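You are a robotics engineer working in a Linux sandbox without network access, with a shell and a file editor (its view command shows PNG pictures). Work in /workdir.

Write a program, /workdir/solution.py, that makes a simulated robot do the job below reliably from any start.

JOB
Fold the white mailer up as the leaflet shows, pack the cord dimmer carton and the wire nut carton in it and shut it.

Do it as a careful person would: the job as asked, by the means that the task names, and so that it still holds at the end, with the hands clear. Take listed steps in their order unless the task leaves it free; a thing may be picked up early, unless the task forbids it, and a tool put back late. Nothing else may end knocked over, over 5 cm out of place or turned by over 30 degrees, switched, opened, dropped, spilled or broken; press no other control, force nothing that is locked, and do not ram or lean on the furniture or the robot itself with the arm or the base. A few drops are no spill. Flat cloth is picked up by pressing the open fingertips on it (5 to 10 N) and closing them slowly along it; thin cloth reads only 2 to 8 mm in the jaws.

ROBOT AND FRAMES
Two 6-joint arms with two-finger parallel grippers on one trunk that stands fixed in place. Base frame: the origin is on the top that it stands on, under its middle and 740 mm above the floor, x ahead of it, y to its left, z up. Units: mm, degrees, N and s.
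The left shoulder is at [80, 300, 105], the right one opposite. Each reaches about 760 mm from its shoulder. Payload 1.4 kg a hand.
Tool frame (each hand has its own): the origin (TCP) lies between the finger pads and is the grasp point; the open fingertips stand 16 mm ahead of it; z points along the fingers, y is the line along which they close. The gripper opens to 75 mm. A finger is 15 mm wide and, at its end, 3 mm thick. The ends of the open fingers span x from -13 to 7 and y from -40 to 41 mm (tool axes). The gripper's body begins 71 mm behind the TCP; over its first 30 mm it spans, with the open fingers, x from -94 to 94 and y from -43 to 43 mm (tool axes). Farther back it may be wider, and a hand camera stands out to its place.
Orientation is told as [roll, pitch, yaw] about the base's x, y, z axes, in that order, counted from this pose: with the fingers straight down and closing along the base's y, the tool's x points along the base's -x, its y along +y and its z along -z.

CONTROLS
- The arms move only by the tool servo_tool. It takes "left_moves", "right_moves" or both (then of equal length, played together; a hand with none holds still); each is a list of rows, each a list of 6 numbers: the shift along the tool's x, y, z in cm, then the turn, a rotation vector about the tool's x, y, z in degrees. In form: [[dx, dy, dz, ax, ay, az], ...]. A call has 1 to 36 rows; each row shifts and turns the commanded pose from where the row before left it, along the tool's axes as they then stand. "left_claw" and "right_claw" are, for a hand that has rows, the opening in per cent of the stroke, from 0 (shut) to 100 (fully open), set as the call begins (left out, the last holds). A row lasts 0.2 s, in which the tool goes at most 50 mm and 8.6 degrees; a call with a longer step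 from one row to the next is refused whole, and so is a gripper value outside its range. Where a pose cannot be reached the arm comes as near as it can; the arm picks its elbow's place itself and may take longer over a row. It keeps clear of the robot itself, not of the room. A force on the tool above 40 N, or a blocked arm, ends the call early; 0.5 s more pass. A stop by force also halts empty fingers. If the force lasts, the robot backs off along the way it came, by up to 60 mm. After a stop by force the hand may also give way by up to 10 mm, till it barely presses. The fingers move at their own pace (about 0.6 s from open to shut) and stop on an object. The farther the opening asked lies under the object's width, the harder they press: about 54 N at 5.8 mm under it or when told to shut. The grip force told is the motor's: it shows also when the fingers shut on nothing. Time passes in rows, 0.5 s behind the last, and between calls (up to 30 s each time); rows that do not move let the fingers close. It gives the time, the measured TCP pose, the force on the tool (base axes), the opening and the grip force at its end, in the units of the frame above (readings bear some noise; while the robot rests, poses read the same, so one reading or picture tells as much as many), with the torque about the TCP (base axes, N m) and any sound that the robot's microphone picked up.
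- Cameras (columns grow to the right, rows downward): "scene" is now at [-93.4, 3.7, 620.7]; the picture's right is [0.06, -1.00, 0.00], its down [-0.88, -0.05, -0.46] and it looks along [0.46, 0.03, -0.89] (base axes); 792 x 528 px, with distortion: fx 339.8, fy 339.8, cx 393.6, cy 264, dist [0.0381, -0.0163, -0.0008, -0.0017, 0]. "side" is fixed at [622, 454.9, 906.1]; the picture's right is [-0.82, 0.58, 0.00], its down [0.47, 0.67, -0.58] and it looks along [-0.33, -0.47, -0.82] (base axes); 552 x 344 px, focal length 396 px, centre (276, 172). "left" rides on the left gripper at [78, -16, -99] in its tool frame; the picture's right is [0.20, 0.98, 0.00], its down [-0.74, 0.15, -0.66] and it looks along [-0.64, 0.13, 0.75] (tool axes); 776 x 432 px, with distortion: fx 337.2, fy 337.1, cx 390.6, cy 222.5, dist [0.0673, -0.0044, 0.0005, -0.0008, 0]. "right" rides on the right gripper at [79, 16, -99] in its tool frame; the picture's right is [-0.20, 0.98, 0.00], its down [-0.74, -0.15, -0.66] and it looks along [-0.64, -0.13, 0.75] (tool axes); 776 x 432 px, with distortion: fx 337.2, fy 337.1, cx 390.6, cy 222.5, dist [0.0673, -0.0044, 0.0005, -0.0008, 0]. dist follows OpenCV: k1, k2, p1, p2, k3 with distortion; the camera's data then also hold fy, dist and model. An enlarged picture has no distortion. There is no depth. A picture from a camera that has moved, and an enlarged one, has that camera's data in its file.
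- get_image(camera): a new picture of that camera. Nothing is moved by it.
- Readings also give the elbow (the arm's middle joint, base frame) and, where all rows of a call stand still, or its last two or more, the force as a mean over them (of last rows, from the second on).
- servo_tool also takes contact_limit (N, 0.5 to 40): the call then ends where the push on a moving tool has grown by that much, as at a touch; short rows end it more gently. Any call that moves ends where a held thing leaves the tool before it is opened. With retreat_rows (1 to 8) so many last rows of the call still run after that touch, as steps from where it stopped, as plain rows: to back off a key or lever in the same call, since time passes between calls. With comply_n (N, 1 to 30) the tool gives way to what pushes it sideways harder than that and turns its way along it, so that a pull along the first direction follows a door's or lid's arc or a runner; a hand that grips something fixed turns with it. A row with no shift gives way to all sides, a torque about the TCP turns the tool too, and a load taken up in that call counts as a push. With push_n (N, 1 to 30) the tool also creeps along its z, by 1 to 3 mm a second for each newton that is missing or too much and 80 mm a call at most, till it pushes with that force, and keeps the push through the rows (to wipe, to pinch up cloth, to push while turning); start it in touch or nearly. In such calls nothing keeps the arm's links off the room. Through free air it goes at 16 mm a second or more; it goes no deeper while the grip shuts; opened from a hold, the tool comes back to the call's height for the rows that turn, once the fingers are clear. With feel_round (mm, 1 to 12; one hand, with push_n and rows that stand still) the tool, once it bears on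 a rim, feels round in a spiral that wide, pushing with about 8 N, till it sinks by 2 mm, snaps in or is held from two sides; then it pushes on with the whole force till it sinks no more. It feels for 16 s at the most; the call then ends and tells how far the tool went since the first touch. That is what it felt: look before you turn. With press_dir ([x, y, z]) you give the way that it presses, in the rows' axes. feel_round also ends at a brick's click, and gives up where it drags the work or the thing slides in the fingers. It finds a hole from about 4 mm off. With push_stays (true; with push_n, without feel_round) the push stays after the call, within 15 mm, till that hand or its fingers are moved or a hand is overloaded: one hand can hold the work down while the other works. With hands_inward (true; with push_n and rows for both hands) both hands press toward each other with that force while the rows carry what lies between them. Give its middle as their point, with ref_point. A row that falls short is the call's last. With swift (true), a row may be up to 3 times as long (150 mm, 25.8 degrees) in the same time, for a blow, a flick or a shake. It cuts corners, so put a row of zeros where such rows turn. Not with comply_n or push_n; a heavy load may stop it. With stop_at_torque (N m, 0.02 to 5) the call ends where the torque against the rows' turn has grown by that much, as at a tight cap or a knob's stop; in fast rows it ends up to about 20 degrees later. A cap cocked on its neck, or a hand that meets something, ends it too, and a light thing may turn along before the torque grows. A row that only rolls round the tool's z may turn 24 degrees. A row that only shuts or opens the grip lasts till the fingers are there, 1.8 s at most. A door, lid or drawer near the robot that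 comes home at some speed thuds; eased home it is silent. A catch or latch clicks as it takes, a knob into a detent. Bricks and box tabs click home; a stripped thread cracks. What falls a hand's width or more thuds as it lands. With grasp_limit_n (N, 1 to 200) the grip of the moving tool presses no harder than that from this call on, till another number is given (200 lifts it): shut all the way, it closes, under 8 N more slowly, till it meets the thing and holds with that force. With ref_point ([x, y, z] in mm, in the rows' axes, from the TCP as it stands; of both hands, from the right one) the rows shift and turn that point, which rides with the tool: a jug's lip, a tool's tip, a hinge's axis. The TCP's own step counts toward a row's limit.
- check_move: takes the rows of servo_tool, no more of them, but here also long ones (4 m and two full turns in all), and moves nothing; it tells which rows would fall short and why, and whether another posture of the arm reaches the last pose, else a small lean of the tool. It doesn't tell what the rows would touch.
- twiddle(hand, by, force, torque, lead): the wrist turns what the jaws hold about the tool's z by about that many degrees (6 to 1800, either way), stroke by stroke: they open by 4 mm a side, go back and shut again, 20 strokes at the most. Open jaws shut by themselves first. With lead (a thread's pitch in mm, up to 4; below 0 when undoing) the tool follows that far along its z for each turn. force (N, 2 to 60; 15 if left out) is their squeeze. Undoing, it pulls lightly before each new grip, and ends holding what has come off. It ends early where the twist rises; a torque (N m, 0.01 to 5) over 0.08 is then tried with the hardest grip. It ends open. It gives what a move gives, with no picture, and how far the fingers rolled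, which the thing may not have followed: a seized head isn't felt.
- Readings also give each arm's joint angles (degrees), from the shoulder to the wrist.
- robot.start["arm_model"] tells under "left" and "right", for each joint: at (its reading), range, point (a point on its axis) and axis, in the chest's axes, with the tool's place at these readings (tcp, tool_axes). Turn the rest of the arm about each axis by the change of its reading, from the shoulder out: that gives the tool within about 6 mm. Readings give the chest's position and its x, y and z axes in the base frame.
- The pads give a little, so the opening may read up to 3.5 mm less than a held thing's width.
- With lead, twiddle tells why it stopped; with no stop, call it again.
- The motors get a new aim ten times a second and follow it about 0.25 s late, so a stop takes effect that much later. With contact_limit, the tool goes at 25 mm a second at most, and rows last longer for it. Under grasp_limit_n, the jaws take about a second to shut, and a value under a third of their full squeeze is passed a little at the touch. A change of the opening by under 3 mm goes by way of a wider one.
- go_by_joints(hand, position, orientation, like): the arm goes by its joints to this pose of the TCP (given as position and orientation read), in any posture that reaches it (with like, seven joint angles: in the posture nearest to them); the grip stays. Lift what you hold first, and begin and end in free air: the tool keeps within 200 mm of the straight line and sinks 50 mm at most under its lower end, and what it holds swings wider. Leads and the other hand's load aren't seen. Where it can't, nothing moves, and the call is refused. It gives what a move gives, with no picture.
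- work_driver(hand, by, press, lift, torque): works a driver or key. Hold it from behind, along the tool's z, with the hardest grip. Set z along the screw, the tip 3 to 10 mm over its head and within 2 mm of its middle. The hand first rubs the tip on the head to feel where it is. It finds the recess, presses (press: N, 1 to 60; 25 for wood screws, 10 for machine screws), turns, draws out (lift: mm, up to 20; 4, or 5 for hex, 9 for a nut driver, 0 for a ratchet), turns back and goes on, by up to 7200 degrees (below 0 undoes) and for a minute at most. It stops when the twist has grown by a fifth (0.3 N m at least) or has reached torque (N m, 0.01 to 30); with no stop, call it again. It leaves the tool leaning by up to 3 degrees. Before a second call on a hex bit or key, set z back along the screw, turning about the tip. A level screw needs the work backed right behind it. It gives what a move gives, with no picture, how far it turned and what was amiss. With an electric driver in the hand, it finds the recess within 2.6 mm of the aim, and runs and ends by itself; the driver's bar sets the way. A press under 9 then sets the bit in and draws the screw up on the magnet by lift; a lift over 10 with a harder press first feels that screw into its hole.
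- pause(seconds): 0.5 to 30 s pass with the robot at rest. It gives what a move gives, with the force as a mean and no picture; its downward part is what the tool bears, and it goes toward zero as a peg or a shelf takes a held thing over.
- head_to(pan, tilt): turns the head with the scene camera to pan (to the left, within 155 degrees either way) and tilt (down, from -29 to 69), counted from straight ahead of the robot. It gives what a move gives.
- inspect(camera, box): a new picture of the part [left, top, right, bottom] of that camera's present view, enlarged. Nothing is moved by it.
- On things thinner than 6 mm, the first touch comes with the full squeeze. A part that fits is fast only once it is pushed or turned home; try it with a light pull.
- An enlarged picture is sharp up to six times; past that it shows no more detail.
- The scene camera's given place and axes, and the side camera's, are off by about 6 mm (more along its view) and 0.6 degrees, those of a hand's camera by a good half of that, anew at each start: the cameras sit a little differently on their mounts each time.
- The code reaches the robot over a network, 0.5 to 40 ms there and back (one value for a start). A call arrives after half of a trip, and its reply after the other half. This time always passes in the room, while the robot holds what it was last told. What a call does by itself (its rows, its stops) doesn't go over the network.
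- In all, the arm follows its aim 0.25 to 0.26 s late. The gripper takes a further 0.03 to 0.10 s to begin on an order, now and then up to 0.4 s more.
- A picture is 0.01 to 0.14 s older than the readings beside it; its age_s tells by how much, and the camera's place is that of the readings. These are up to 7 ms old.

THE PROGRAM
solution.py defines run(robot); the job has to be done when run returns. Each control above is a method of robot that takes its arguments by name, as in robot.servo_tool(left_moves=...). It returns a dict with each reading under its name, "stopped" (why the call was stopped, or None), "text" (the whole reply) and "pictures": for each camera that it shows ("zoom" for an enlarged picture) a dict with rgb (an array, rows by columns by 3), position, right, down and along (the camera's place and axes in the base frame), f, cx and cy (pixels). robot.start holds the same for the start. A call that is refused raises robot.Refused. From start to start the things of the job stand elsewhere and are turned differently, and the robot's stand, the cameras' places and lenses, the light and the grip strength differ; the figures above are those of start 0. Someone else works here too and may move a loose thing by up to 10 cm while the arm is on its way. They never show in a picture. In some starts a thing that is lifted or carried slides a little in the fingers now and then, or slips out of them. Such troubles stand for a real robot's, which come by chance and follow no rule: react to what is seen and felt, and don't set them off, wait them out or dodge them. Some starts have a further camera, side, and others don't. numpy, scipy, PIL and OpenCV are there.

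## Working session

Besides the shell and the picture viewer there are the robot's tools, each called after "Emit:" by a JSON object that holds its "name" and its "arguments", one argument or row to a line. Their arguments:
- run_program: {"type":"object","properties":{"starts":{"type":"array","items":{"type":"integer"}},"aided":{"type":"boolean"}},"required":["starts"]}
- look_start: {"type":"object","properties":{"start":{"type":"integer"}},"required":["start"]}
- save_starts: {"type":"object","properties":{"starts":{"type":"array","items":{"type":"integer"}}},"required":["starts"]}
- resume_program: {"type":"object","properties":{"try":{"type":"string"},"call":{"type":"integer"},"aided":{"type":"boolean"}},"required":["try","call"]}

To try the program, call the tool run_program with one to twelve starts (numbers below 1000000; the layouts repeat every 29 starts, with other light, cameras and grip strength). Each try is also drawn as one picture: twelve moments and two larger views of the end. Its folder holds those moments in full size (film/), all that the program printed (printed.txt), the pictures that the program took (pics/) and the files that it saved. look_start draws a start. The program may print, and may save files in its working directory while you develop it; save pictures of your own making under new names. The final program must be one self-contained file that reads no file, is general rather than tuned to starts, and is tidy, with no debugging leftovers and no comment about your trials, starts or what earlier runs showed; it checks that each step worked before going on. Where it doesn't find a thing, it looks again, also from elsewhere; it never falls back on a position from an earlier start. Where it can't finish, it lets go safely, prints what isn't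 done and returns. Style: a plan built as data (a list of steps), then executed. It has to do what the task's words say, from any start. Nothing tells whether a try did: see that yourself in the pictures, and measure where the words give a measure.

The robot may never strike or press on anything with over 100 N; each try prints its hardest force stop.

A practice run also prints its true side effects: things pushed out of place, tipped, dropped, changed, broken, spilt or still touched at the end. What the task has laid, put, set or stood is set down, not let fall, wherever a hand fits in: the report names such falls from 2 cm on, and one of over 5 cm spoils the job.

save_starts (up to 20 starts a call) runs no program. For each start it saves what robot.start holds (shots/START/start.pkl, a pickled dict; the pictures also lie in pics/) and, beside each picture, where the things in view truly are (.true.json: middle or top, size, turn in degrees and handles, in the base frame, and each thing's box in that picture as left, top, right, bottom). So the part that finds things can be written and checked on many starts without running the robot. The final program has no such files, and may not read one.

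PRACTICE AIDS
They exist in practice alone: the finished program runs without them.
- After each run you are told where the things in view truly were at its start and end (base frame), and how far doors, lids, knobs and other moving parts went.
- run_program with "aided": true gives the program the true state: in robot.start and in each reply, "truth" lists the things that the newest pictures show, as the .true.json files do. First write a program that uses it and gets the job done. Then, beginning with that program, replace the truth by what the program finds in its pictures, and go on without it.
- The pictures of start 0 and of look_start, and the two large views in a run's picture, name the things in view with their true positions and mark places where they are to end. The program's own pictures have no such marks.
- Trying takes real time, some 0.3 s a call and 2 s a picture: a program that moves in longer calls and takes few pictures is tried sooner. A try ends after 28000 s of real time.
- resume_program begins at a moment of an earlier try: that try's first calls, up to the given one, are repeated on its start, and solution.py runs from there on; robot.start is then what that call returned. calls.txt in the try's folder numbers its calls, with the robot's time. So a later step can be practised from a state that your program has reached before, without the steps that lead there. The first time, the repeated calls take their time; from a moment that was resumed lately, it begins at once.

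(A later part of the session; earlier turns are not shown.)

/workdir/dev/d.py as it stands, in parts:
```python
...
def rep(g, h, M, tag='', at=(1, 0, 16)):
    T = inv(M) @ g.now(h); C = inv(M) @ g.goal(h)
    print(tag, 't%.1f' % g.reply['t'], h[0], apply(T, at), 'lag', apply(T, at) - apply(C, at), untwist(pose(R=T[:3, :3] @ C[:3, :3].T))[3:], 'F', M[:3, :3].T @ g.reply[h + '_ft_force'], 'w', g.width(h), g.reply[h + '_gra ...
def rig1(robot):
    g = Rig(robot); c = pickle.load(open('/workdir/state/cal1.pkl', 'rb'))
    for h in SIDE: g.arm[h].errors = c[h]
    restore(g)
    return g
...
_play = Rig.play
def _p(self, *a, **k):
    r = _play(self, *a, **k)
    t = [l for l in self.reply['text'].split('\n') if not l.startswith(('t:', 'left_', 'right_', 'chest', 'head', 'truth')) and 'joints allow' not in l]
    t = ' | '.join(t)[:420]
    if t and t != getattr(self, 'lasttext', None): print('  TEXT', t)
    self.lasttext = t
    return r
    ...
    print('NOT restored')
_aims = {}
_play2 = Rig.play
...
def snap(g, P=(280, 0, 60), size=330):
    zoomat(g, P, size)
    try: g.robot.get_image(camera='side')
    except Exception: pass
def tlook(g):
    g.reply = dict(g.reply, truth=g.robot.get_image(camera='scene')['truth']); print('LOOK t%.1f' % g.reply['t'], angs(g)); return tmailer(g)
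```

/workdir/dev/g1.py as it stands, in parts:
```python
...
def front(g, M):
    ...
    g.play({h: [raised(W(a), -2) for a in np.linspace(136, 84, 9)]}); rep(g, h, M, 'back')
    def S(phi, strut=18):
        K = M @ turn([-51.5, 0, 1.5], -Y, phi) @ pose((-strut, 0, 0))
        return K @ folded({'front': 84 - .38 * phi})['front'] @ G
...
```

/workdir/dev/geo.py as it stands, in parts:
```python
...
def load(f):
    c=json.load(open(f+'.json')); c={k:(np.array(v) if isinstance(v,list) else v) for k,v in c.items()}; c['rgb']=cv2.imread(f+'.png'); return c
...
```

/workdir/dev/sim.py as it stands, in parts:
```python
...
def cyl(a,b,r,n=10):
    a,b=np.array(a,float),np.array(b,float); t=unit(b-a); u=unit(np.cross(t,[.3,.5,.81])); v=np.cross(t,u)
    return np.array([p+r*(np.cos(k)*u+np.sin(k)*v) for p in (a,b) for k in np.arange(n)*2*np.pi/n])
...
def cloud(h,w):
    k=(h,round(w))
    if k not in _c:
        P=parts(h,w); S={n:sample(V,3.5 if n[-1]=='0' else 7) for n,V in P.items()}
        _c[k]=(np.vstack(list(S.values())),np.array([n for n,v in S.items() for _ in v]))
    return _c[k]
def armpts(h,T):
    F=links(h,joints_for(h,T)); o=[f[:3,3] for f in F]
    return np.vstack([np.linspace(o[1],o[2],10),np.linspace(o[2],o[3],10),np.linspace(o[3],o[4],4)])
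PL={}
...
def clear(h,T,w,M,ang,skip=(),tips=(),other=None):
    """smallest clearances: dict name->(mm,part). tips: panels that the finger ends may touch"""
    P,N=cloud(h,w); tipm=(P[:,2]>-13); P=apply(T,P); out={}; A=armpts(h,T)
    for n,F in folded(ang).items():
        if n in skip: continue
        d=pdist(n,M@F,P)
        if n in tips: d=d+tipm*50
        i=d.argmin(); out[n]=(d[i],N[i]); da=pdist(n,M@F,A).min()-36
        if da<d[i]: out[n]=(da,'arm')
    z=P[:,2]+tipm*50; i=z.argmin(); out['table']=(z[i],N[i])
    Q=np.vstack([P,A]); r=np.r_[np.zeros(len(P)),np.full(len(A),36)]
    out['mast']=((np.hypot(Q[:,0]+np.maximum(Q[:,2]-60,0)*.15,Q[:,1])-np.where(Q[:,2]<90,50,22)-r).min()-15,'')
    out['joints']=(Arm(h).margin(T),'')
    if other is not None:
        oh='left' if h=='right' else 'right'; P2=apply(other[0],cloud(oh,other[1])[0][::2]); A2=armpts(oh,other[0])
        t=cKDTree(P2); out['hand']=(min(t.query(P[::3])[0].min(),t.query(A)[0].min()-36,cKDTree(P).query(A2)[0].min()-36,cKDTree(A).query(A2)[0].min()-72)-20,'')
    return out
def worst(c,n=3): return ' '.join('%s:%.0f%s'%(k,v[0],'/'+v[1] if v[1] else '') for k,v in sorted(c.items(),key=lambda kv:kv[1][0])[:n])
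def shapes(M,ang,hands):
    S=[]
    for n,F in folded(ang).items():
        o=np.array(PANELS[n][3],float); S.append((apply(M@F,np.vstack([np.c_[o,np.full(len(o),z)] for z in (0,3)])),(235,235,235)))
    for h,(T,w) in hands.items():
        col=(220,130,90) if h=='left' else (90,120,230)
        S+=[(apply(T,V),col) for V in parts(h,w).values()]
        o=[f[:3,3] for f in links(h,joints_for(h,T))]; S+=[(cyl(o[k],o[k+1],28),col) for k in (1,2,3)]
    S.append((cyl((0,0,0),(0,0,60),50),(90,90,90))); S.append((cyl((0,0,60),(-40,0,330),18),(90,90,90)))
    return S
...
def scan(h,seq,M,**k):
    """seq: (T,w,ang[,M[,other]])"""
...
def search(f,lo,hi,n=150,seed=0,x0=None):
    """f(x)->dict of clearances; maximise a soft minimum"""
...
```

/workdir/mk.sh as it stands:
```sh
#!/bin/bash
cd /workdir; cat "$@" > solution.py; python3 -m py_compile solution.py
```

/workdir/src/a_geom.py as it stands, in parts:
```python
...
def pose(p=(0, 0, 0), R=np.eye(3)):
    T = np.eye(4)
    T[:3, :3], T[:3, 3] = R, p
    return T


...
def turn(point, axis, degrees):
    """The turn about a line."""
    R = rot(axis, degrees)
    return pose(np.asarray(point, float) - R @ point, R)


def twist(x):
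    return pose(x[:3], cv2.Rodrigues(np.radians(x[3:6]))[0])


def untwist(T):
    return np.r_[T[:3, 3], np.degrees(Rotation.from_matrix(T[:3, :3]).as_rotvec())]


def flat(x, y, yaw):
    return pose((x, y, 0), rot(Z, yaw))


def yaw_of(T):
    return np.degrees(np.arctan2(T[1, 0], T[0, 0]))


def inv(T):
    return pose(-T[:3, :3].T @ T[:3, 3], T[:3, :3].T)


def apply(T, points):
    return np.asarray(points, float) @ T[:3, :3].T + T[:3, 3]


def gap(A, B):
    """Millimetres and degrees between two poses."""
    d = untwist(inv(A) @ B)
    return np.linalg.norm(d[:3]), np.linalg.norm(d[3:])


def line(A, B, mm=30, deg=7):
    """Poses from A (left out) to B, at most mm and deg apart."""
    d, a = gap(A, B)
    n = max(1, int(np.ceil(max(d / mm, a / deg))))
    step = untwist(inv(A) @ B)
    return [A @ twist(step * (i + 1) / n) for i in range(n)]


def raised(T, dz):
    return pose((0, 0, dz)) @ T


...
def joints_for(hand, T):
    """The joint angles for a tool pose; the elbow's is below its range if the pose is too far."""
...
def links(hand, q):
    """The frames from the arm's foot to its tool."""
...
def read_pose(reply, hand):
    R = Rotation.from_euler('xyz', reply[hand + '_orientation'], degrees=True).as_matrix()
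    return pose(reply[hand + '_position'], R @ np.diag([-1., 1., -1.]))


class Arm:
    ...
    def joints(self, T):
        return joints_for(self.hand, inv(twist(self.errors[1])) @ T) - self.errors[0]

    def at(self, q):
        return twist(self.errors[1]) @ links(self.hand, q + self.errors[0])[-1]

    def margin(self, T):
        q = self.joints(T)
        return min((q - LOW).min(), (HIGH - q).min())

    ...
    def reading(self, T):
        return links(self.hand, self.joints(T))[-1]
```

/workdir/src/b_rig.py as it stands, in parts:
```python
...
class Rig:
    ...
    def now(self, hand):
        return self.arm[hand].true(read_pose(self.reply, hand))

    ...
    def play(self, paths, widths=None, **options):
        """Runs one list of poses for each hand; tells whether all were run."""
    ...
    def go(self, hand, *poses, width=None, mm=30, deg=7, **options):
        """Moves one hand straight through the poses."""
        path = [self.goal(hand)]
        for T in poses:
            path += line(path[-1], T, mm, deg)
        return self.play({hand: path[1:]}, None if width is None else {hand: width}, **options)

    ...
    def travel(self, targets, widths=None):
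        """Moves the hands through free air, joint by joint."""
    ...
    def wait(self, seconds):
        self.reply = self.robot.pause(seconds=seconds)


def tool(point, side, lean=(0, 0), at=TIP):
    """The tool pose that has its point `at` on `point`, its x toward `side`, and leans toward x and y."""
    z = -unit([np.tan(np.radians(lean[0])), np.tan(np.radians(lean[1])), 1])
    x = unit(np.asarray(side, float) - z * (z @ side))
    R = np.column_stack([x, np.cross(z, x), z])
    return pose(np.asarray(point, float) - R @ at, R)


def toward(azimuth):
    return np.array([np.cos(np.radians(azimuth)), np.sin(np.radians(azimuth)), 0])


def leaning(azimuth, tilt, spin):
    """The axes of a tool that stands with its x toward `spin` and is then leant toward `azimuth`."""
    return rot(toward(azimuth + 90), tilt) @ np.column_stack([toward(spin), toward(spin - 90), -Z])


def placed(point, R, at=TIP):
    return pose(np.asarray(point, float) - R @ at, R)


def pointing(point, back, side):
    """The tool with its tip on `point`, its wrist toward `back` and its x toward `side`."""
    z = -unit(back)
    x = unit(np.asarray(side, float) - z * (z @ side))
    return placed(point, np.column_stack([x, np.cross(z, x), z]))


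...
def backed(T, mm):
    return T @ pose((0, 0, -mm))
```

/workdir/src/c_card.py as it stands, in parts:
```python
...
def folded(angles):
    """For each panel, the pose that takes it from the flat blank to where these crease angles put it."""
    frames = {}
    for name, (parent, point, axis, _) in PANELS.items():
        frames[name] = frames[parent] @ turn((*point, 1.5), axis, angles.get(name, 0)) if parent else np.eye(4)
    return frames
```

View /workdir/runs/030_start1/film.png

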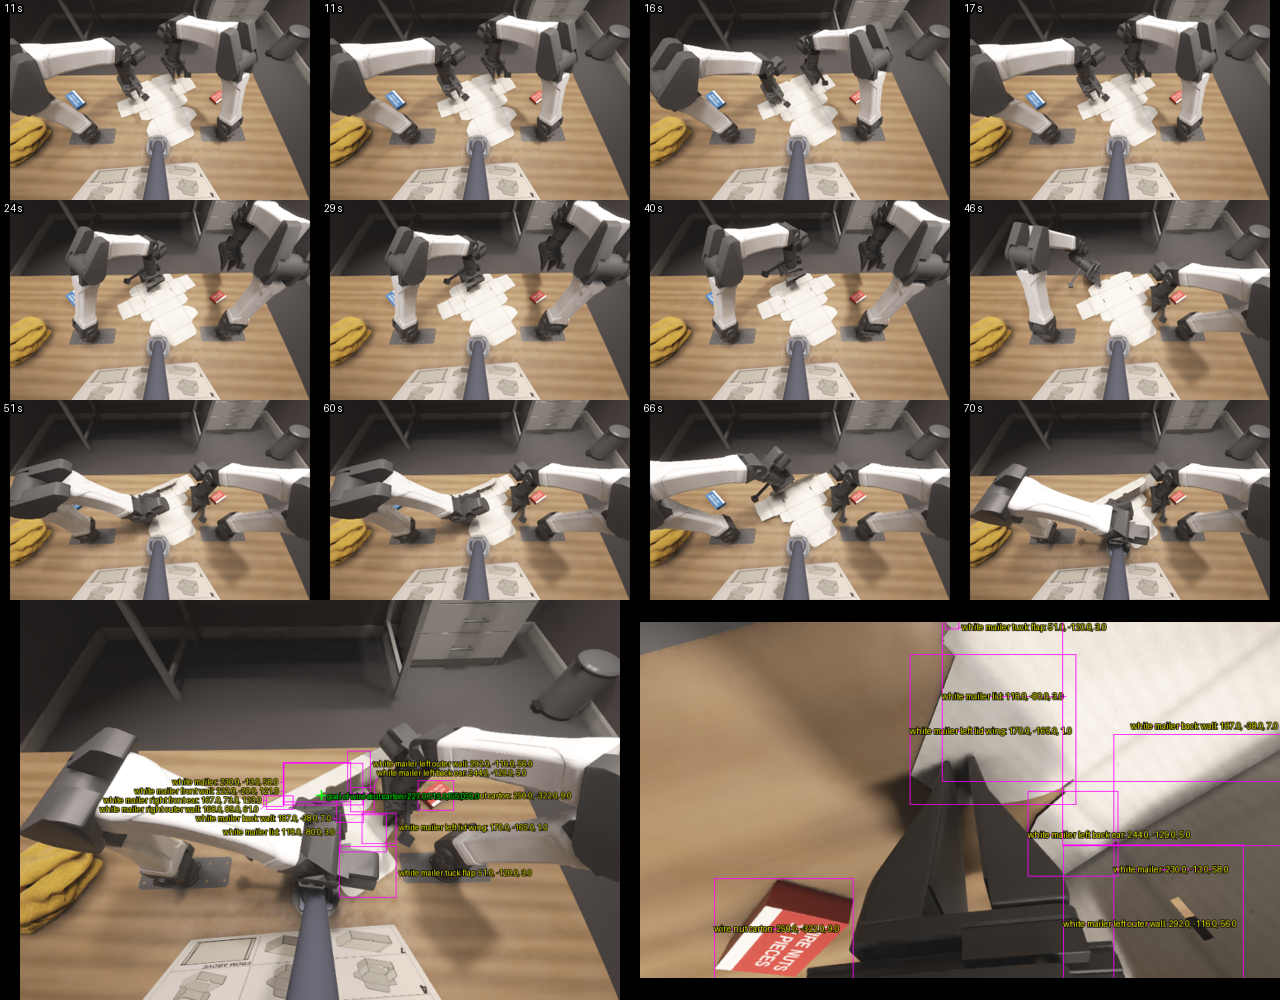

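```bash
cd /workdir && grep TEXT runs/030_start1/printed.txt; cat > /tmp/t2.py <<'E'
exec(open('/workdir/dev/sim.py').read())
G=pointing([51.5+35,66,1.5],toward(30),toward(120))
M=flat(275,-3,27)
for phi in (75,80,85,90,95,100):
    T=M@turn([-51.5,0,1.5],-Y,phi)@pose((-18,0,0))@folded({'front':84-.38*phi})['front']@G
    B=M@placed([-175,-110,3],leaning(240,8,150))
    print(phi,worst({k:v for k,v in clear('left',T,3,M,{},other=(B,10)).items() if k in('mast','hand','joints')}))
for M in (flat(320,-10,0),flat(320,-30,5),flat(320,0,-10),flat(320,-30,15)):
  def swing(phi): 
    Mx=M@turn([-51.5,0,1.5],-Y,phi); return Mx,{'front':84-.5*phi,'back':phi}
  seq=[(swing(p)[0]@folded(swing(p)[1])['front']@G,3,swing(p)[1],swing(p)[0]) for p in (0,50,100)]
  print(M[:2,3],yaw_of(M),worst(scan('left',seq,M,skip=('front','left front ear')),3))
  def f(x):
    B=M@placed([x[0],x[1],3],leaning(*x[2:])); seq=[]
    for phi in (0,50,80,100):
        Mx,ang=swing(phi); seq.append((B,0,ang,Mx,(Mx@folded(ang)['front']@G,3)))
    c=scan('right',seq,M,tips=('back','right back ear','lid','right wing')); c['tilt']=(55-x[3],''); return c
  search(f,[-100,-75,170,15,90],[-85,-55,270,45,300],120)
E
python3 /tmp/t2.py
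```

```text
75 mast:23 joints:42 hand:101
80 mast:6 joints:38 hand:92
85 mast:-10 joints:35 hand:84
90 mast:-25 joints:32 hand:76
95 mast:-35 joints:29 hand:69
100 mast:-46 joints:26 hand:64
[320. -10.] 0.0 left outer:30/f-0@2 floor:31/f-0@0 joints:36/@0
[-100.   -55.   205.1   30.8  300. ] lid:21/f+1@3 front:22/body@3 tilt:24 back:24/f+1@3 table:24/f+1@0
[320. -30.] 5.0 left outer:30/f-0@2 floor:31/f-0@0 joints:41/@0
[-100.   -55.   205.1   30.8  300. ] lid:21/f+1@3 front:22/body@3 tilt:24 back:24/f+1@3 table:24/f+1@0
[320.   0.] -10.0 joints:27/@0 left outer:30/f-0@2 floor:31/f-0@0
[-100.   -55.   205.1   30.8  300. ] lid:21/f+1@3 front:22/body@3 tilt:24 back:24/f+1@1 table:24/f+1@0
[320. -30.] 14.999999999999998 left outer:30/f-0@2 floor:31/f-0@0 mast:33/@2
[-90.6 -56.9 182.7  40.4 102. ] joints:11/@0 tilt:15 right front ear:18/body@3 lid:19/f-1@3 back:19/f-1@3
```

```bash
cd /workdir && python3 - <<'E'
s=open('dev/g1.py').read()
s=s[:s.index('    def S(phi')]+'''    g.go(o, raised(B, 60))
G = pointing([51.5 + 35, 66, 1.5], toward(30), toward(120))
def level(T): return flat(T[0, 3], T[1, 3], yaw_of(T))
def swing(g, M):
    h, o = 'left', 'right'
    grip = folded({'front': 84})['front'] @ G
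    goal = flat(320, -20, 3)
    B = placed([-88, -55, 3], leaning(205, 33, 290))
    g.play({h: [K @ grip for K in line(M, goal, 10, 3)]})
    M = level(g.now(h) @ inv(grip)); print('est', M[:2, 3], yaw_of(M)); rep(g, h, M, 'shifted')
    g.travel({o: raised(M @ B, 60)}, {o: 0}); g.go(o, raised(M @ B, -12)); rep(g, o, M, 'B')
    def S(phi, strut=14):
        K = M @ turn([-51.5, 0, 1.5], -Y, phi) @ pose((-strut, 0, 0))
        return K @ folded({'front': 84 - .45 * phi})['front'] @ G
    g.go(h, S(0), mm=6); rep(g, h, M, 'strut')
    for k in range(0, 100, 26):
        g.play({h: [S(p) for p in np.linspace(k + 5, k + 26, 5)]}); rep(g, h, M, 'swing')
    snap(g); g.wait(9); rep(g, h, M, 'held'); rep(g, o, M, 'B')
    g.play({h: [S(p, 10) for p in np.linspace(98, 62, 8)]})
    g.go(o, raised(M @ B, 8), backed(raised(M @ B, 8), 60), pose((0, -150, 0)) @ backed(raised(M @ B, 8), 60))
    g.play({h: [S(p, 0) for p in np.linspace(55, 0, 12)]}); rep(g, h, M, 'down')
    g.go(h, M @ grip, width=30); g.go(h, backed(M @ grip, 70))
def run(robot):
    g = rig1(robot); M = flat(275, -3, 27)
    g.go('right', raised(g.goal('right'), 70))
    swing(g, M); M = tlook(g); snap(g)
'''
open('dev/g1.py','w').write(s)
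s=open('dev/d.py').read()
s=s.replace('''    r = _play(self, *a, **k)
''','''    try: r = _play(self, *a, **k)
    except Trouble:
        print('  TEXT', [l for l in self.reply['text'].split('\\n') if 'reach' in l]); raise
''')
open('dev/d.py','w').write(s)
E
./mk.sh src/a_geom.py src/b_rig.py src/c_card.py dev/d.py dev/g1.py
```

```text
(no output)
```

Emit:
{"name": "resume_program", "arguments": {
  "try": "030_start1",
  "call": 41,
  "aided": true
}}

```text
start 1: the program crashed; ended at 78 s after 9 calls; force stops 0; side effects: pm box front is still touched; pm box back is still touched; picture: runs/031_start1/film.png
truly, at the start (base frame, mm): white mailer middle [296.0, 7.0, 2.0], turned 95.0 degrees; cord dimmer carton middle [250.0, 429.0, 9.0], turned 46.0 degrees; white mailer inside top [292.0, 7.0, 3.0], turned 95.0 degrees; wire nut carton middle [250.0, -322.0, 9.0], turned -56.0 degrees; white mailer left inner wall middle [314.0, -181.0, 2.0], turned to -0.0 degrees (shut 90.0, open 0.0); white mailer left wall top middle [311.0, -147.0, 2.0], turned to -0.0 degrees (shut 90.0, open 0.0); yellow t-shirt middle [50.0, 578.0, 35.0], its own corners (two of the hem, then the upper outer ends) [[77.0, 536.0, 1.0], [40.0, 576.0, 1.0], [77.0, 691.0, 1.0], [86.0, 608.0, 1.0]], the middle of its top edge [71.0, 610.0, 58.0], 16% lying open; white mailer left front ear middle [388.0, -92.0, 2.0], turned to -0.0 degrees (shut 90.0, open 0.0); white mailer left outer wall middle [308.0, -112.0, 2.0], turned to -0.0 degrees (shut 90.0, open 0.0); white mailer left back ear middle [225.0, -108.0, 2.0], turned to 0.0 degrees (shut 90.0, open 0.0); white mailer right inner wall middle [278.0, 195.0, 2.0], turned to -0.0 degrees (shut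 90.0, open 0.0); white mailer front wall middle [378.0, 15.0, 2.0], turned to 0.0 degrees (shut 90.0, open 0.0); white mailer left lid wing middle [142.0, -108.0, 2.0], turned to 0.0 degrees (shut 90.0, open 0.0); white mailer right wall top middle [281.0, 161.0, 2.0], turned to -0.0 degrees (shut 90.0, open 0.0); white mailer back wall middle [213.0, -1.0, 2.0], turned to -0.0 degrees (shut 90.0, open 0.0); white mailer right outer wall middle [285.0, 127.0, 2.0], turned to -0.0 degrees (shut 90.0, open 0.0)
truly, at the end (base frame, mm): white mailer middle [285.0, -20.0, 49.0], turned 96.0 degrees; cord dimmer carton middle [250.0, 429.0, 9.0], turned 46.0 degrees; white mailer inside top [282.0, -20.0, 46.0], turned 96.0 degrees; wire nut carton middle [250.0, -322.0, 9.0], turned -56.0 degrees; white mailer right front ear middle [273.0, 87.0, 120.0], turned to -1.1 degrees (shut 90.0, open 0.0); white mailer left back ear middle [248.0, -132.0, 2.0], turned to 1.1 degrees (shut 90.0, open 0.0); white mailer back wall middle [234.0, -26.0, 2.0], turned to 67.8 degrees (shut 90.0, open 0.0); white mailer front wall middle [283.0, -20.0, 120.0], turned to 64.7 degrees (shut 90.0, open 0.0); white mailer left lid wing middle [165.0, -134.0, 2.0], turned to 0.9 degrees (shut 90.0, open 0.0); white mailer left outer wall middle [297.0, -139.0, 50.0], turned to 2.5 degrees (shut 90.0, open 0.0); white mailer lid middle [154.0, -34.0, 2.0], turned to 0.4 degrees (shut 90.0, open 0.0); white mailer right outer wall middle [272.0, 99.0, 50.0], turned to 0.2 degrees (shut 90.0, open 0.0); white mailer left wall top middle [299.0, -174.0, 50.0], turned to 0.3 degrees (shut 90.0, open 0.0); white mailer right wall top middle [268.0, 134.0, 50.0], turned to 0.5 degrees (shut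 90.0, open 0.0); white mailer left front ear middle [296.0, -127.0, 119.0], turned to 0.4 degrees (shut 90.0, open 0.0); white mailer right back ear middle [224.0, 81.0, 2.0], turned to 0.1 degrees (shut 90.0, open 0.0)
truly, parts that move: white mailer left inner wall turns from 90 (shut) to 0 (open) degrees: -0 at the start, -0 to -0 on the way, 0 at the end; white mailer left wall top turns from 90 (shut) to 0 (open) degrees: -0 at the start, -0 to 0.3 on the way, 0.3 at the end; white mailer left front ear turns from 90 (shut) to 0 (open) degrees: -0 at the start, -1.1 to 0.4 on the way, 0.4 at the end; white mailer left outer wall turns from 90 (shut) to 0 (open) degrees: -0 at the start, -0 to 2.7 on the way, 2.5 at the end; white mailer left back ear turns from 90 (shut) to 0 (open) degrees: 0 at the start, 0 to 1.2 on the way, 1.1 at the end; white mailer right inner wall turns from 90 (shut) to 0 (open) degrees: -0 at the start, -0 to -0 on the way, -0 at the end; white mailer front wall turns from 90 (shut) to 0 (open) degrees: 0 at the start, 0 to 142.7 on the way, 64.7 at the end; white mailer left lid wing turns from 90 (shut) to 0 (open) degrees: 0 at the start, -0.2 to 0.9 on the way, 0.9 at the end
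restored /workdir/runs/030_start1/aims.pkl 62.7
est [316.6 -26.8] 3.02158305371328
shifted t66.2 l [55.8 67.  40.2] lag [-3.2 -5.6  3.9] [-1.7  1.   0. ] F [-2.8  0.9  4.7] w 2.6 56.8  M ([315.0, -23.0, 2.0], 93.0, 0) rifrea=-1.1 frwa=82.5
B t71.0 r [-79.  -53.2   1.4] lag [ 9.   1.8 10.4] [ 0.2 -3.5 -0.8] F [-9.1 -2.5 17.3] w 0.0 41.7  M ([322.0, -22.0, 2.0], 93.0, 0) rifrea=-1.1 frwa=83.8
strut t72.4 l [55.4 66.3 40.6] lag [14.2  0.3  4.3] [-0.1 -3.6 -0.2] F [ 4.1  6.5 11.1] w 2.6 57.4  M ([322.0, -22.0, 2.0], 93.0, 0) rifrea=-1.1 frwa=88.4
swing t73.9 l [37.6 68.1 77.1] lag [14.2  2.1  2. ] [ 0.6 -3.4  0.7] F [ 5.5  0.9 -0.6] w 2.6 56.8  M ([317.0, -21.0, 20.0], 94.0, 19) rifrea=-1.1 lebaea=1.0 bawa=19.2 frwa=83.3 leouwa=2.7 lefrea=-0.9
swing t75.4 l [  4.2  68.6 109.2] lag [14.3  2.6  5.3] [ 0.6 -3.5  1.4] F [4.1 2.2 0.4] w 2.6 57.3  M ([305.0, -20.0, 38.0], 95.0, 43) rifrea=-1.1 lebaea=1.2 bawa=42.8 frwa=74.1 leliwi=0.9 leouwa=2.6
swing t76.9 l [-41.8  69.9 125.1] lag [12.2  3.9  8.5] [-0.  -3.5  2.2] F [4.3 2.5 1.1] w 2.6 56.9  M ([286.0, -20.0, 49.0], 96.0, 67) rifrea=-1.1 lebaea=1.1 bawa=66.6 frwa=65.4 leliwi=0.9 leouwa=2.5
  TEXT ['left hand out of reach, approached as far as the arm can: row 1 (row 1: the arm would meet the other arm; short by 7.0 mm and 2.0 degrees)']
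Traceback (most recent call last):
  File "solution.py", line 450, in run
    swing(g, M); M = tlook(g); snap(g)
    ~~~~~^^^^^^
  File "solution.py", line 441, in swing
    g.play({h: [S(p) for p in np.linspace(k + 5, k + 26, 5)]}); rep(g, h, M, 'swing')
    ~~~~~~^^^^^^^^^^^^^^^^^^^^^^^^^^^^^^^^^^^^^^^^^^^^^^^^^^^^
  File "solution.py", line 375, in _p2
    r = _play2(self, *a, **k); _aims[key(self.reply)] = dict(self.aim); pickle.dump(_aims, open('aims.pkl', 'wb')); return r
  File "solution.py", line 350, in _p
    try: r = _play(self, *a, **k)
             ~~~~~^^^^^^^^^^^^^^^
  File "solution.py", line 196, in play
    raise Trouble('an arm fell short of its pose')
<run_path>.Trouble: an arm fell short of its pose
```

```bash
cd /workdir && cat > dev/f3.py <<'E'
def run(robot):
    g = rig1(robot); rng = np.random.default_rng(0); res = []
    for L, w in ((tool([330, 40, 60], -X), 0), (tool([330, 40, 60], Y, (-30, 20)), 75), (tool([300, 20, 50], toward(235), (-20, 30)), 0)):
        g.travel({'left': L}, {'left': w})
        n = 0
        while n < 90:
            T = placed([rng.uniform(200, 420), rng.uniform(-40, 60), rng.uniform(10, 130)], leaning(rng.uniform(150, 330), rng.uniform(0, 50), rng.uniform(60, 310)))
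            if g.arm['right'].margin(T) < 5: continue
            T0 = pose((0, -260, 0)) @ T
            if g.arm['right'].margin(T0) < 5: continue
            a, b = g.arm['right'].joints(g.goal('right')), g.arm['right'].joints(T0)
            path = [g.arm['right'].at(a + (b - a) * k / 6) for k in range(1, 7)] + line(T0, T, 9, 7)
            if min(g.arm['right'].margin(P) for P in path) < 2: continue
            rd = [g.aim['right']] + [g.arm['right'].reading(P) for P in path]
            r = robot.check_move(right_moves=[[float(v) for v in untwist(inv(A) @ B) * [.1, .1, .1, 1, 1, 1]] for A, B in zip(rd, rd[1:])])
            res.append((g.aim['left'], read_pose(g.reply, 'left'), w, rd[1:], r['text'])); n += 1
            if len(res) < 3: print(r['text'][:500], list(r))
    pickle.dump(res, open('chk.pkl', 'wb'))
E
./mk.sh src/a_geom.py src/b_rig.py src/c_card.py dev/d.py dev/f3.py
```

```text
(no output)
```

Emit:
{"name": "run_program", "arguments": {
  "starts": [1],
  "aided": true
}}

```text
start 1: the program ran to its end; ended at 17 s after 273 calls; force stops 0; side effects: none; picture: runs/032_start1/film.png
truly, at the start (base frame, mm): white mailer middle [296.0, 7.0, 2.0], turned 95.0 degrees; cord dimmer carton middle [250.0, 429.0, 9.0], turned 46.0 degrees; white mailer inside top [292.0, 7.0, 3.0], turned 95.0 degrees; wire nut carton middle [250.0, -322.0, 9.0], turned -56.0 degrees; white mailer left inner wall middle [314.0, -181.0, 2.0], turned to -0.0 degrees (shut 90.0, open 0.0); white mailer left wall top middle [311.0, -147.0, 2.0], turned to -0.0 degrees (shut 90.0, open 0.0); yellow t-shirt middle [50.0, 578.0, 35.0], its own corners (two of the hem, then the upper outer ends) [[77.0, 536.0, 1.0], [40.0, 576.0, 1.0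], [77.0, 691.0, 1.0], [86.0, 608.0, 1.0]], the middle of its top edge [71.0, 610.0, 58.0], 16% lying open; white mailer left front ear middle [388.0, -92.0, 2.0], turned to -0.0 degrees (shut 90.0, open 0.0); white mailer left outer wall middle [308.0, -112.0, 2.0], turned to -0.0 degrees (shut 90.0, open 0.0); white mailer left back ear middle [225.0, -108.0, 2.0], turned to 0.0 degrees (shut 90.0, open 0.0); white mailer right inner wall middle [278.0, 195.0, 2.0], turned to -0.0 degrees (shut 90.0, open 0.0); white mailer front wall middle [378.0, 15.0, 2.0], turned to 0.0 degrees (shut 90.0, open 0.0); white mailer left lid wing middle [142.0, -108.0, 2.0], turned to 0.0 degrees (shut 90.0, open 0.0); white mailer right wall top middle [281.0, 161.0, 2.0], turned to -0.0 degrees (shut 90.0, open 0.0); white mailer back wall middle [213.0, -1.0, 2.0], turned to -0.0 degrees (shut 90.0, open 0.0); white mailer right outer wall middle [285.0, 127.0, 2.0], turned to -0.0 degrees (shut 90.0, open 0.0)
truly, at the end (base frame, mm): white mailer middle [296.0, 7.0, 2.0], turned 95.0 degrees; cord dimmer carton middle [250.0, 429.0, 9.0], turned 46.0 degrees; white mailer inside top [292.0, 7.0, 3.0], turned 95.0 degrees; wire nut carton middle [250.0, -322.0, 9.0], turned -56.0 degrees; white mailer front wall middle [378.0, 15.0, 2.0], turned to 0.0 degrees (shut 90.0, open 0.0); white mailer back wall middle [213.0, -1.0, 2.0], turned to -0.0 degrees (shut 90.0, open 0.0); white mailer right outer wall middle [285.0, 127.0, 2.0], turned to -0.0 degrees (shut 90.0, open 0.0); white mailer right front ear middle [367.0, 122.0, 2.0], turned to -0.0 degrees (shut 90.0, open 0.0); white mailer right back ear middle [205.0, 107.0, 2.0], turned to 0.0 degrees (shut 90.0,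 open 0.0); white mailer right wall top middle [281.0, 161.0, 2.0], turned to -0.0 degrees (shut 90.0, open 0.0); white mailer left outer wall middle [308.0, -112.0, 2.0], turned to -0.0 degrees (shut 90.0, open 0.0); white mailer left front ear middle [388.0, -92.0, 2.0], turned to -0.0 degrees (shut 90.0, open 0.0); white mailer left back ear middle [225.0, -108.0, 2.0], turned to 0.0 degrees (shut 90.0, open 0.0); white mailer lid middle [132.0, -8.0, 2.0], turned to -0.0 degrees (shut 90.0, open 0.0); white mailer right inner wall middle [278.0, 195.0, 2.0], turned to -0.0 degrees (shut 90.0, open 0.0); white mailer left wall top middle [311.0, -147.0, 2.0], turned to -0.0 degrees (shut 90.0, open 0.0)
truly, parts that move: white mailer left inner wall turns from 90 (shut) to 0 (open) degrees: -0 at the start, -0 to -0 on the way, -0 at the end; white mailer left wall top turns from 90 (shut) to 0 (open) degrees: -0 at the start, -0 to -0 on the way, -0 at the end; white mailer left front ear turns from 90 (shut) to 0 (open) degrees: -0 at the start, -0 to -0 on the way, -0 at the end; white mailer left outer wall turns from 90 (shut) to 0 (open) degrees: -0 at the start, -0 to -0 on the way, -0 at the end; white mailer left back ear turns from 90 (shut) to 0 (open) degrees: 0 at the start, 0 to 0 on the way, 0 at the end; white mailer right inner wall turns from 90 (shut) to 0 (open) degrees: -0 at the start, -0 to -0 on the way, -0 at the end; white mailer front wall turns from 90 (shut) to 0 (open) degrees: 0 at the start, 0 to 0 on the way, 0 at the end; white mailer left lid wing turns from 90 (shut) to 0 (open) degrees: 0 at the start, 0 to 0 on the way, 0 at the end
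right hand would fall short: row 18, 19, 20, 21, 22, 23, 24, 25, 26, 27, 28, 29, 30, 31, 32, 33, 34, 35 (row 18: the arm would meet the other arm; short by 9.0 mm and 0.0 degrees; another posture of the arm reaches the last pose) ['stopped', 'text', 'right hand would fall short', 'truth', 'pictures']
right hand would fall short: row 31, 32, 33, 34, 35 (row 31: the arm would meet the other arm; short by 5.0 mm and 0.0 degrees; no clear posture reaches the last pose from here; it does with the tool turned by [18.0, -17.0, 17.0] degrees about the base axes) ['stopped', 'text', 'right hand would fall short', 'truth', 'pictures']
```

```bash
cd /workdir && cat > /tmp/t4.py <<'E'
exec(open('/workdir/dev/sim.py').read())
import pickle,re,collections
res=pickle.load(open('runs/032_start1/chk.pkl','rb'))
def allp(h,T,w):
    P,N=cloud(h,w); F=links(h,joints_for(h,T)); o=[f[:3,3] for f in F]
    A=np.vstack([np.linspace(o[2],o[3],20),np.linspace(o[3],o[4],8)])
    return np.vstack([apply(T,P),A]),np.r_[N,['fore']*20,['w4']*8],np.r_[np.zeros(len(P)),np.full(28,30)]
out=[]
for La,Lr,w,rd,t in res:
    m=re.search(r'\(row (\d+): the arm would meet the other arm; short by ([\d.]+)',t)
    if not m or int(m[1])<8: continue
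    k=int(m[1])-1; T=rd[k-1]; s=max(0,1-float(m[2])/max(gap(T,rd[k])[0],1e-3)); T=T@twist(untwist(inv(T)@rd[k])*s)
    P,N,R=allp('left',Lr,w); Q,N2,R2=allp('right',T,75)
    best=(1e9,)
    for r1 in (0,30):
        i=np.where(R==r1)[0]; d,j=cKDTree(P[i]).query(Q); d=d-r1-R2; q=d.argmin()
        if d[q]<best[0]: best=(d[q],N[i[j[q]]],N2[q],apply(inv(Lr),P[i[j[q]]]).round(),apply(inv(T),Q[q]).round())
    out.append(best)
print(len(out),np.percentile([o[0] for o in out],[0,10,25,50,75,90,100]))
D_=collections.defaultdict(list)
for o in out: D_[tuple(sorted((re.sub('[+-]','',o[1]),re.sub('[+-]','',o[2]))))].append(o[0])
for k,v in sorted(D_.items()): print(k,len(v),np.percentile(v,[0,50,100]))
for o in sorted(out,key=lambda o:-o[0])[:12]: print(o[0].round(),*o[1:])
E
python3 /tmp/t4.py
```

```text
148 [ 0.1  0.4  0.6  1.   9.9 24.  60.6]
('body', 'body') 22 [ 0.1  1.  34.2]
('body', 'cam') 10 [ 0.3  0.8 45.6]
('body', 'f0') 9 [ 0.4  0.8 10.7]
('body', 'f1') 3 [0.4 0.5 1.4]
('body', 'f2') 39 [ 0.2  2.6 50.3]
('body', 'stalk') 5 [0.4 0.9 1.2]
('body', 'wrist') 4 [ 0.2  0.6 11.9]
('cam', 'cam') 1 [17. 17. 17.]
('cam', 'f1') 1 [0.7 0.7 0.7]
('cam', 'f2') 5 [ 0.9 19.3 38.4]
('cam', 'stalk') 2 [0.7 2.4 4.1]
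('cam', 'wrist') 11 [ 0.5  4.1 60.6]
('f0', 'f0') 3 [0.3 0.6 0.7]
('f0', 'f1') 1 [0.1 0.1 0.1]
('f0', 'f2') 4 [0.2 0.5 0.8]
('f0', 'stalk') 1 [1. 1. 1.]
('f0', 'wrist') 2 [0.5 0.5 0.5]
('f1', 'f1') 1 [0.7 0.7 0.7]
('f1', 'f2') 4 [0.2 0.3 1. ]
('f1', 'wrist') 1 [0.2 0.2 0.2]
('f2', 'f2') 5 [ 0.2 10.1 23.1]
('f2', 'stalk') 6 [ 0.5  4.9 28.8]
('f2', 'wrist') 7 [ 0.4  2.9 20. ]
('stalk', 'wrist') 1 [0.6 0.6 0.6]
61.0 cam wrist [  95.  -33. -106.] [ -67.  -20. -195.]
54.0 cam wrist [ 106.  -23. -107.] [ -71.   16. -169.]
50.0 body f-2 [-96. -43. -69.] [-96. -52. -58.]
46.0 cam body [ 86. -19. -84.] [-96.  34. -90.]
44.0 body cam [  7. -43. -62.] [  77.   30. -111.]
40.0 body f+2 [  7. -43. -62.] [-96.  63. -58.]
40.0 body f-2 [-96.  23. -77.] [-96. -63. -58.]
38.0 cam f-2 [ 79.   1. -94.] [  7. -63. -60.]
34.0 body body [  7. -43. -62.] [-96. -36. -86.]
33.0 f+2 body [-96.  59. -58.] [-96. -43. -90.]
32.0 f-2 cam [-96. -64. -58.] [  69.   32. -102.]
29.0 stalk f+2 [  32.  -10. -111.] [-96.  63. -58.]
```

```bash
cd /workdir && cat > /tmp/t4.py <<'E'
exec(open('/workdir/dev/sim.py').read())
import pickle,re,collections
res=pickle.load(open('runs/032_start1/chk.pkl','rb'))
B=[];Fr=[]
for La,Lr,w,rd,t in res:
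    m=re.search(r'\(row (\d+): the arm would meet the other arm; short by ([\d.]+)',t)
    if not m:
        if 'short' not in t: Fr.append((Lr,rd[-1]))
        continue
    if int(m[1])<8: continue
    k=int(m[1])-1; T=rd[k-1]; s=max(0,1-float(m[2])/max(gap(T,rd[k])[0],1e-3)); B.append((Lr,T@twist(untwist(inv(T)@rd[k])*s))); Fr+=[(Lr,rd[j]) for j in range(7,k-1,4)]
print(len(B),len(Fr))
def prep(D): return [np.array([links(h,joints_for(h,d[i])) for d in D]) for i,h in enumerate(('left','right'))]
PB,PF=prep(B),prep(Fr)
def pts(F,x,s):
    o=F[:,:,:3,3]; P=[];R=[]
    for a,b,r,n in ((2,3,x[0],12),(3,4,x[1],5)):
        for u in np.linspace(0,1,n): P.append(o[:,a]*(1-u)+o[:,b]*u); R.append(r)
    for c in x[2:].reshape(-1,7):
        for u in np.linspace(0,1,10):
            p=(c[:3]*(1-u)+c[3:6]*u)*[1,s,1]; P.append(F[:,6,:3,:3]@p+o[:,6]); R.append(c[6])
    return np.stack(P,1),np.array(R)
def dist(PP,x):
    (a,r),(b,_)=pts(PP[0],x,1),pts(PP[1],x,-1)
    return (np.linalg.norm(a[:,:,None]-b[:,None],axis=-1)-r[:,None]-r[None]).reshape(len(a),-1).min(1)
PF=[p[::3] for p in PF]
for x0 in ([50,50,-44,0,-166,-44,0,-60,45],[50,50,-44,0,-166,-44,0,-80,45,-44,0,-80,0,0,0,20],[50,50,-44,0,-166,-44,0,-80,45,-44,0,-80,0,0,0,20,-44,0,-110,80,-16,-100,10]):
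    r=least_squares(lambda x:np.r_[dist(PB,x),np.minimum(dist(PF,x),0)],np.array(x0,float),loss='soft_l1',f_scale=3,max_nfev=25)
    print(r.x[:2],r.x[2:].reshape(-1,7),np.percentile(dist(PB,r.x),[0,5,25,50,75,95,100]),dist(PF,r.x).min())
E
time python3 /tmp/t4.py
```

```text
148 843
[48.8 68.5] [[ -69.4   -4.5 -165.2  -14.6    8.5 -103.3   56. ]] [-39.4 -21.   -8.3   1.1   9.6  40.1  77.3] -18.283266696052593
[50.7 68.5] [[ -40.8   -1.7 -166.3  -88.     2.4 -138.6   32.7]
 [ -75.7  -24.7  -53.3  103.3   12.6  -91.5    8.5]] [-27.5 -16.5  -7.    0.6   8.3  19.9  58.8] -11.80386663931651
[52.9 71.3] [[ -56.3   -7.  -167.2  -49.9  -15.4  -94.9   36.1]
 [ -43.     2.1  -80.1   -4.2    1.5   -5.5   -5.7]
 [ -41.8    9.8 -119.4  119.8  -22.2  -92.9  -18.7]] [-24.1 -15.2  -6.9   0.9   9.8  25.2  47.6] -17.226268846153175
real	0m35.486s
user	0m30.196s
sys	0m5.624s
```

```bash
cd /workdir && cat > /tmp/t5.py <<'E'
exec(open('/tmp/t4.py').read().split('def pts')[0])
def sk(F):
    o=F[:,:,:3,3]; t=lambda p:F[:,6,:3,:3]@np.array(p,float)+o[:,6]
    K={'el':o[:,2],'j4':o[:,3],'wc':o[:,4],'tcp':o[:,6]}
    for z in (-130,-100,-70,-40,0): K['a%d'%z]=t([-44,0,z])
    for z in (-130,-100,-70,-40): K['t%d'%z]=t([0,0,z])
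    S={k:v[:,None] for k,v in K.items()}
    for a,b in (('el','j4'),('j4','wc'),('wc','tcp'),('j4','tcp'),('wc','a-100'),('wc','a-70'),('wc','a0'),('tcp','t-100')): S[a+'>'+b]=np.stack([K[a]*(1-u)+K[b]*u for u in np.linspace(0,1,16)],1)
    return S
a,b=sk(PB[0]),sk(PB[1]); fa,fb=sk(PF[0]),sk(PF[1]); out=[]
dd=lambda p,q:np.linalg.norm(p[:,:,None]-q[:,None],axis=-1).reshape(len(p),-1).min(1)
for i in a:
    for j in b:
        d=dd(a[i],b[j]); m=min(d.min(),dd(fa[i],fb[j]).min()); out.append(((d<m+4).sum(),(d<m+10).sum(),i,j,m.round()))
out.sort(reverse=True); print(*out[:14],sep='\n')
E
python3 /tmp/t5.py; python3 - <<'E'
import cv2
i=cv2.imread('/workdir/runs/030_start1/pics/044_side.png'); j=cv2.imread('/workdir/runs/030_start1/pics/049_side.png'); k=cv2.imread('/workdir/runs/030_start1/pics/043_zoom.png')
import numpy as np
a=np.vstack([i,j]); k=cv2.resize(k,None,fx=a.shape[0]/k.shape[0],fy=a.shape[0]/k.shape[0]); cv2.imwrite('/workdir/pics/t.png',np.hstack([a,k]))
E
```

```text
148 843
(np.int64(8), np.int64(17), 'a-130', 'wc', np.float64(114.0))
(np.int64(8), np.int64(17), 'a-130', 'j4>wc', np.float64(114.0))
(np.int64(4), np.int64(12), 'wc>a-100', 'wc', np.float64(109.0))
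(np.int64(4), np.int64(12), 'wc>a-100', 'j4>wc', np.float64(109.0))
(np.int64(4), np.int64(10), 'a-100', 'wc', np.float64(109.0))
(np.int64(4), np.int64(10), 'a-100', 'j4>wc', np.float64(109.0))
(np.int64(4), np.int64(8), 'wc>a-100', 'a-40', np.float64(58.0))
(np.int64(4), np.int64(8), 'a-40', 'wc>a0', np.float64(24.0))
(np.int64(4), np.int64(8), 'a-100', 'a-40', np.float64(58.0))
(np.int64(4), np.int64(6), 't-40', 'wc>tcp', np.float64(26.0))
(np.int64(4), np.int64(6), 't-100', 'tcp>t-100', np.float64(42.0))
(np.int64(4), np.int64(5), 'wc>a-70', 'wc>a-70', np.float64(45.0))
(np.int64(4), np.int64(5), 'wc>a-70', 'a-70', np.float64(45.0))
(np.int64(4), np.int64(5), 't-40', 'tcp', np.float64(27.0))
```

View /workdir/pics/t.png

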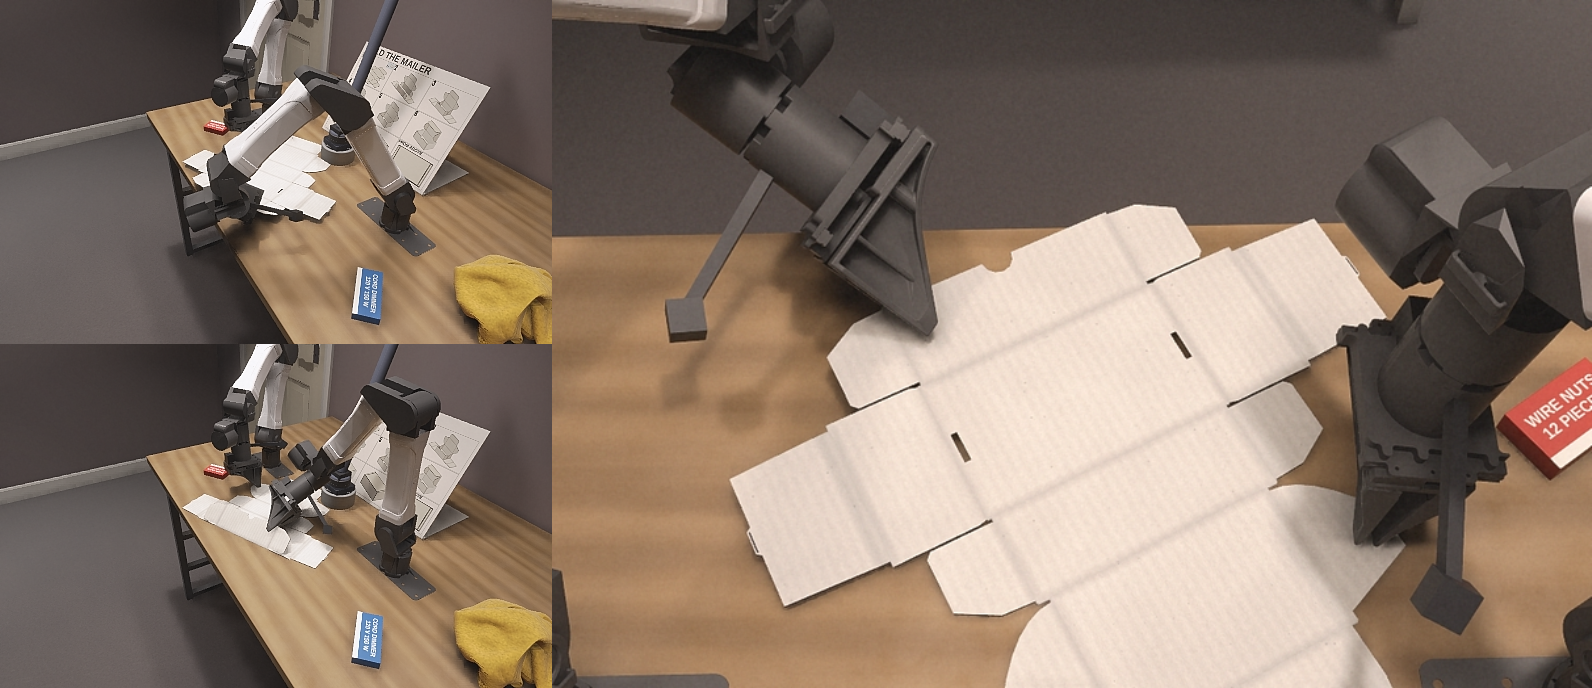

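```bash
cd /workdir && cat > /tmp/t5.py <<'E'
exec(open('/tmp/t4.py').read().split('def pts')[0])
PF=[p[::4] for p in PF]
# capsule: frame index, a, b, r  (y=0)
FR=[3,3,3,6,6,6,2]
x0=np.array([[0,74,-60,74,32],[0,0,0,74,32],[-50,20,-50,74,25],[-44,-166,-44,-90,32],[-80,-70,-5,-70,25],[-44,-60,0,5,10],[0,0,0,252,35]],float)
def pts(F,x):
    P=[];R=[]
    for f,c in zip(FR,x.reshape(-1,5)):
        for u in np.linspace(0,1,12 if f==2 else 6):
            p=c[:2]*(1-u)+c[2:4]*u; P.append(F[:,f,:3,:3]@[p[0],0,p[1]]+F[:,f,:3,3]); R.append(c[4])
    return np.stack(P,1),np.array(R)
def dist(PP,x):
    (a,r),(b,_)=pts(PP[0],x),pts(PP[1],x)
    d2=(a*a).sum(-1)[:,:,None]+(b*b).sum(-1)[:,None]-2*a@b.transpose(0,2,1)
    return (np.sqrt(d2)-r[:,None]-r[None]).reshape(len(a),-1).min(1)
r=least_squares(lambda x:np.r_[dist(PB,x),np.minimum(dist(PF,x),0),(x-x0.ravel())*.08],x0.ravel(),loss='soft_l1',f_scale=3,max_nfev=40)
print(r.x.reshape(-1,5),np.percentile(dist(PB,r.x),[0,5,25,50,75,95,100]),dist(PF,r.x).min())
E
time python3 /tmp/t5.py
```

```text
148 843
[[   9.4   38.4  -75.    81.8   30.9]
 [   0.9    0.7    3.9   73.8   28. ]
 [ -76.7  -38.4   -7.3   89.6   27.4]
 [ -40.7 -153.9  -16.1 -117.5   20. ]
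 [ -96.2  -77.6   97.5 -116.2    8.3]
 [ -55.6  -80.8   59.5   14.2    9.6]
 [ -43.9  -10.7   -4.3  266.    45.1]] [-11.8  -9.4  -2.1   0.1   3.2  13.9  43.8] -3.2327870263446954
real	0m23.883s
user	0m19.884s
sys	0m7.389s
```

```bash
cd /workdir && python3 - <<'E'
s=open('dev/sim.py').read()
s=s.replace("np.linspace(o[3],o[4],4)])","np.linspace(o[3],o[4],4),apply(F[3],np.linspace((0,0,74),(-75,0,80),5)),apply(F[3],np.linspace((-40,0,20),(-60,0,-20),2))])")
s=s.replace("cKDTree(A).query(A2)[0].min()-72)-20,'')","cKDTree(A).query(A2)[0].min()-80)-10,'')")
s=s.replace("S+=[(cyl(o[k],o[k+1],28),col) for k in (1,2,3)]","S+=[(cyl(o[k],o[k+1],28),col) for k in (1,2,3)]; S.append((cyl(*apply(links(h,joints_for(h,T))[3],[(0,0,74),(-95,0,74)]),30),col))")
open('dev/sim.py','w').write(s)
E
cat > /tmp/t2.py <<'E'
exec(open('/workdir/dev/sim.py').read())
G=pointing([51.5+35,66,1.5],toward(30),toward(120))
for M in (flat(320,-20,3),flat(320,0,-10),flat(320,-50,0)):
  def swing(phi): 
    Mx=M@turn([-51.5,0,1.5],-Y,phi); return Mx,{'front':84-.45*phi,'back':phi}
  def f(x):
    B=M@placed([x[0],x[1],3],leaning(*x[2:])); seq=[]
    for phi in (0,50,80,104):
        Mx,ang=swing(phi); seq.append((B,0,ang,Mx,(Mx@pose((-5,0,0))@folded(ang)['front']@G,3)))
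    c=scan('right',seq,M,tips=('back','right back ear','lid','right wing')); c['tilt']=(62-x[3],''); return c
  print(worst(f([-88,-55,205,33,290])))
  search(f,[-100,-76,170,15,200],[-85,-55,270,50,330],150)
  search(f,[-100,-76,170,15,70],[-85,-55,270,50,200],150)
E
python3 /tmp/t2.py
```

```text
hand:-28/@2 front:5/body@3 right front ear:13/body@3
[-98.6 -66.8 220.1  40.8 293.7] joints:15/@0 right front ear:18/body@3 hand:19/@3 right wing:19/f+1@3 lid:20/f+1@3
[-95.8 -76.  180.8  48.7 132.1] right front ear:-1/body@3 joints:11/@0 front:13/body@3 tilt:13 lid:14/f-1@3
hand:-36/@3 front:5/body@3 right front ear:13/body@3
[-99.6 -74.3 221.9  42.  293.7] right wing:18/f+1@3 right front ear:20/body@3 back:20/f+1@1 tilt:20 right back ear:20/f+1@1
[-93.2 -74.3 197.   50.  147.2] right front ear:-1/f+2@3 mast:2/@0 joints:6/@0 right outer:6/f+2@3 right top:10/f+2@3
hand:-28/@3 front:5/body@3 right front ear:13/body@3
[-100.   -55.   225.1   41.9  287.8] joints:12/@0 hand:18/@3 lid:18/f+1@3 right wing:18/f+1@3 right front ear:19/body@3
[-96.7 -74.7 193.   48.6 120. ] joints:4/@0 right front ear:13/body@3 right outer:13/body@3 tilt:13 right wing:15/f-1@3
```

```bash
cd /workdir && python3 - <<'E'
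s=open('dev/d.py').read()
s=s.replace("r = _play2(self, *a, **k); _aims","r = _play2(self, *a, **k); _log.append((dict(self.aim), {n: v for n, v in self.reply.items() if n not in ('pictures', 'text', 'truth')})); pickle.dump(_log, open('log.pkl', 'wb')); _aims")
s=s.replace("_aims = {}","_aims = {}; _log = []")
open('dev/d.py','w').write(s)
s=open('dev/g1.py').read()
s=s.replace("goal = flat(320, -20, 3)","goal = flat(322, -5, -4)").replace("B = placed([-88, -55, 3], leaning(205, 33, 290))","B = placed([-94, -68, 3], leaning(221, 40, 292))")
s=s.replace("g.go(o, raised(M @ B, -12));","g.go(o, M @ B); g.go(o, M @ turn(apply(B, (1, 0, -209)), toward(311), 4) @ raised(B, -4));")
s=s.replace("g.go(o, raised(M @ B, 8), backed","g.go(o, M @ B, raised(M @ B, 8), backed")
open('dev/g1.py','w').write(s)
exec(open('/workdir/dev/sim.py').read())
B = placed([-94, -68, 3], leaning(221, 40, 292)); print(apply(turn(apply(B, (1, 0, -209)), toward(311), 4) @ raised(B, -4),(1,0,16)))
E
./mk.sh src/a_geom.py src/b_rig.py src/c_card.py dev/d.py dev/g1.py
```

```text
[-85.  -60.2   9.5]
```

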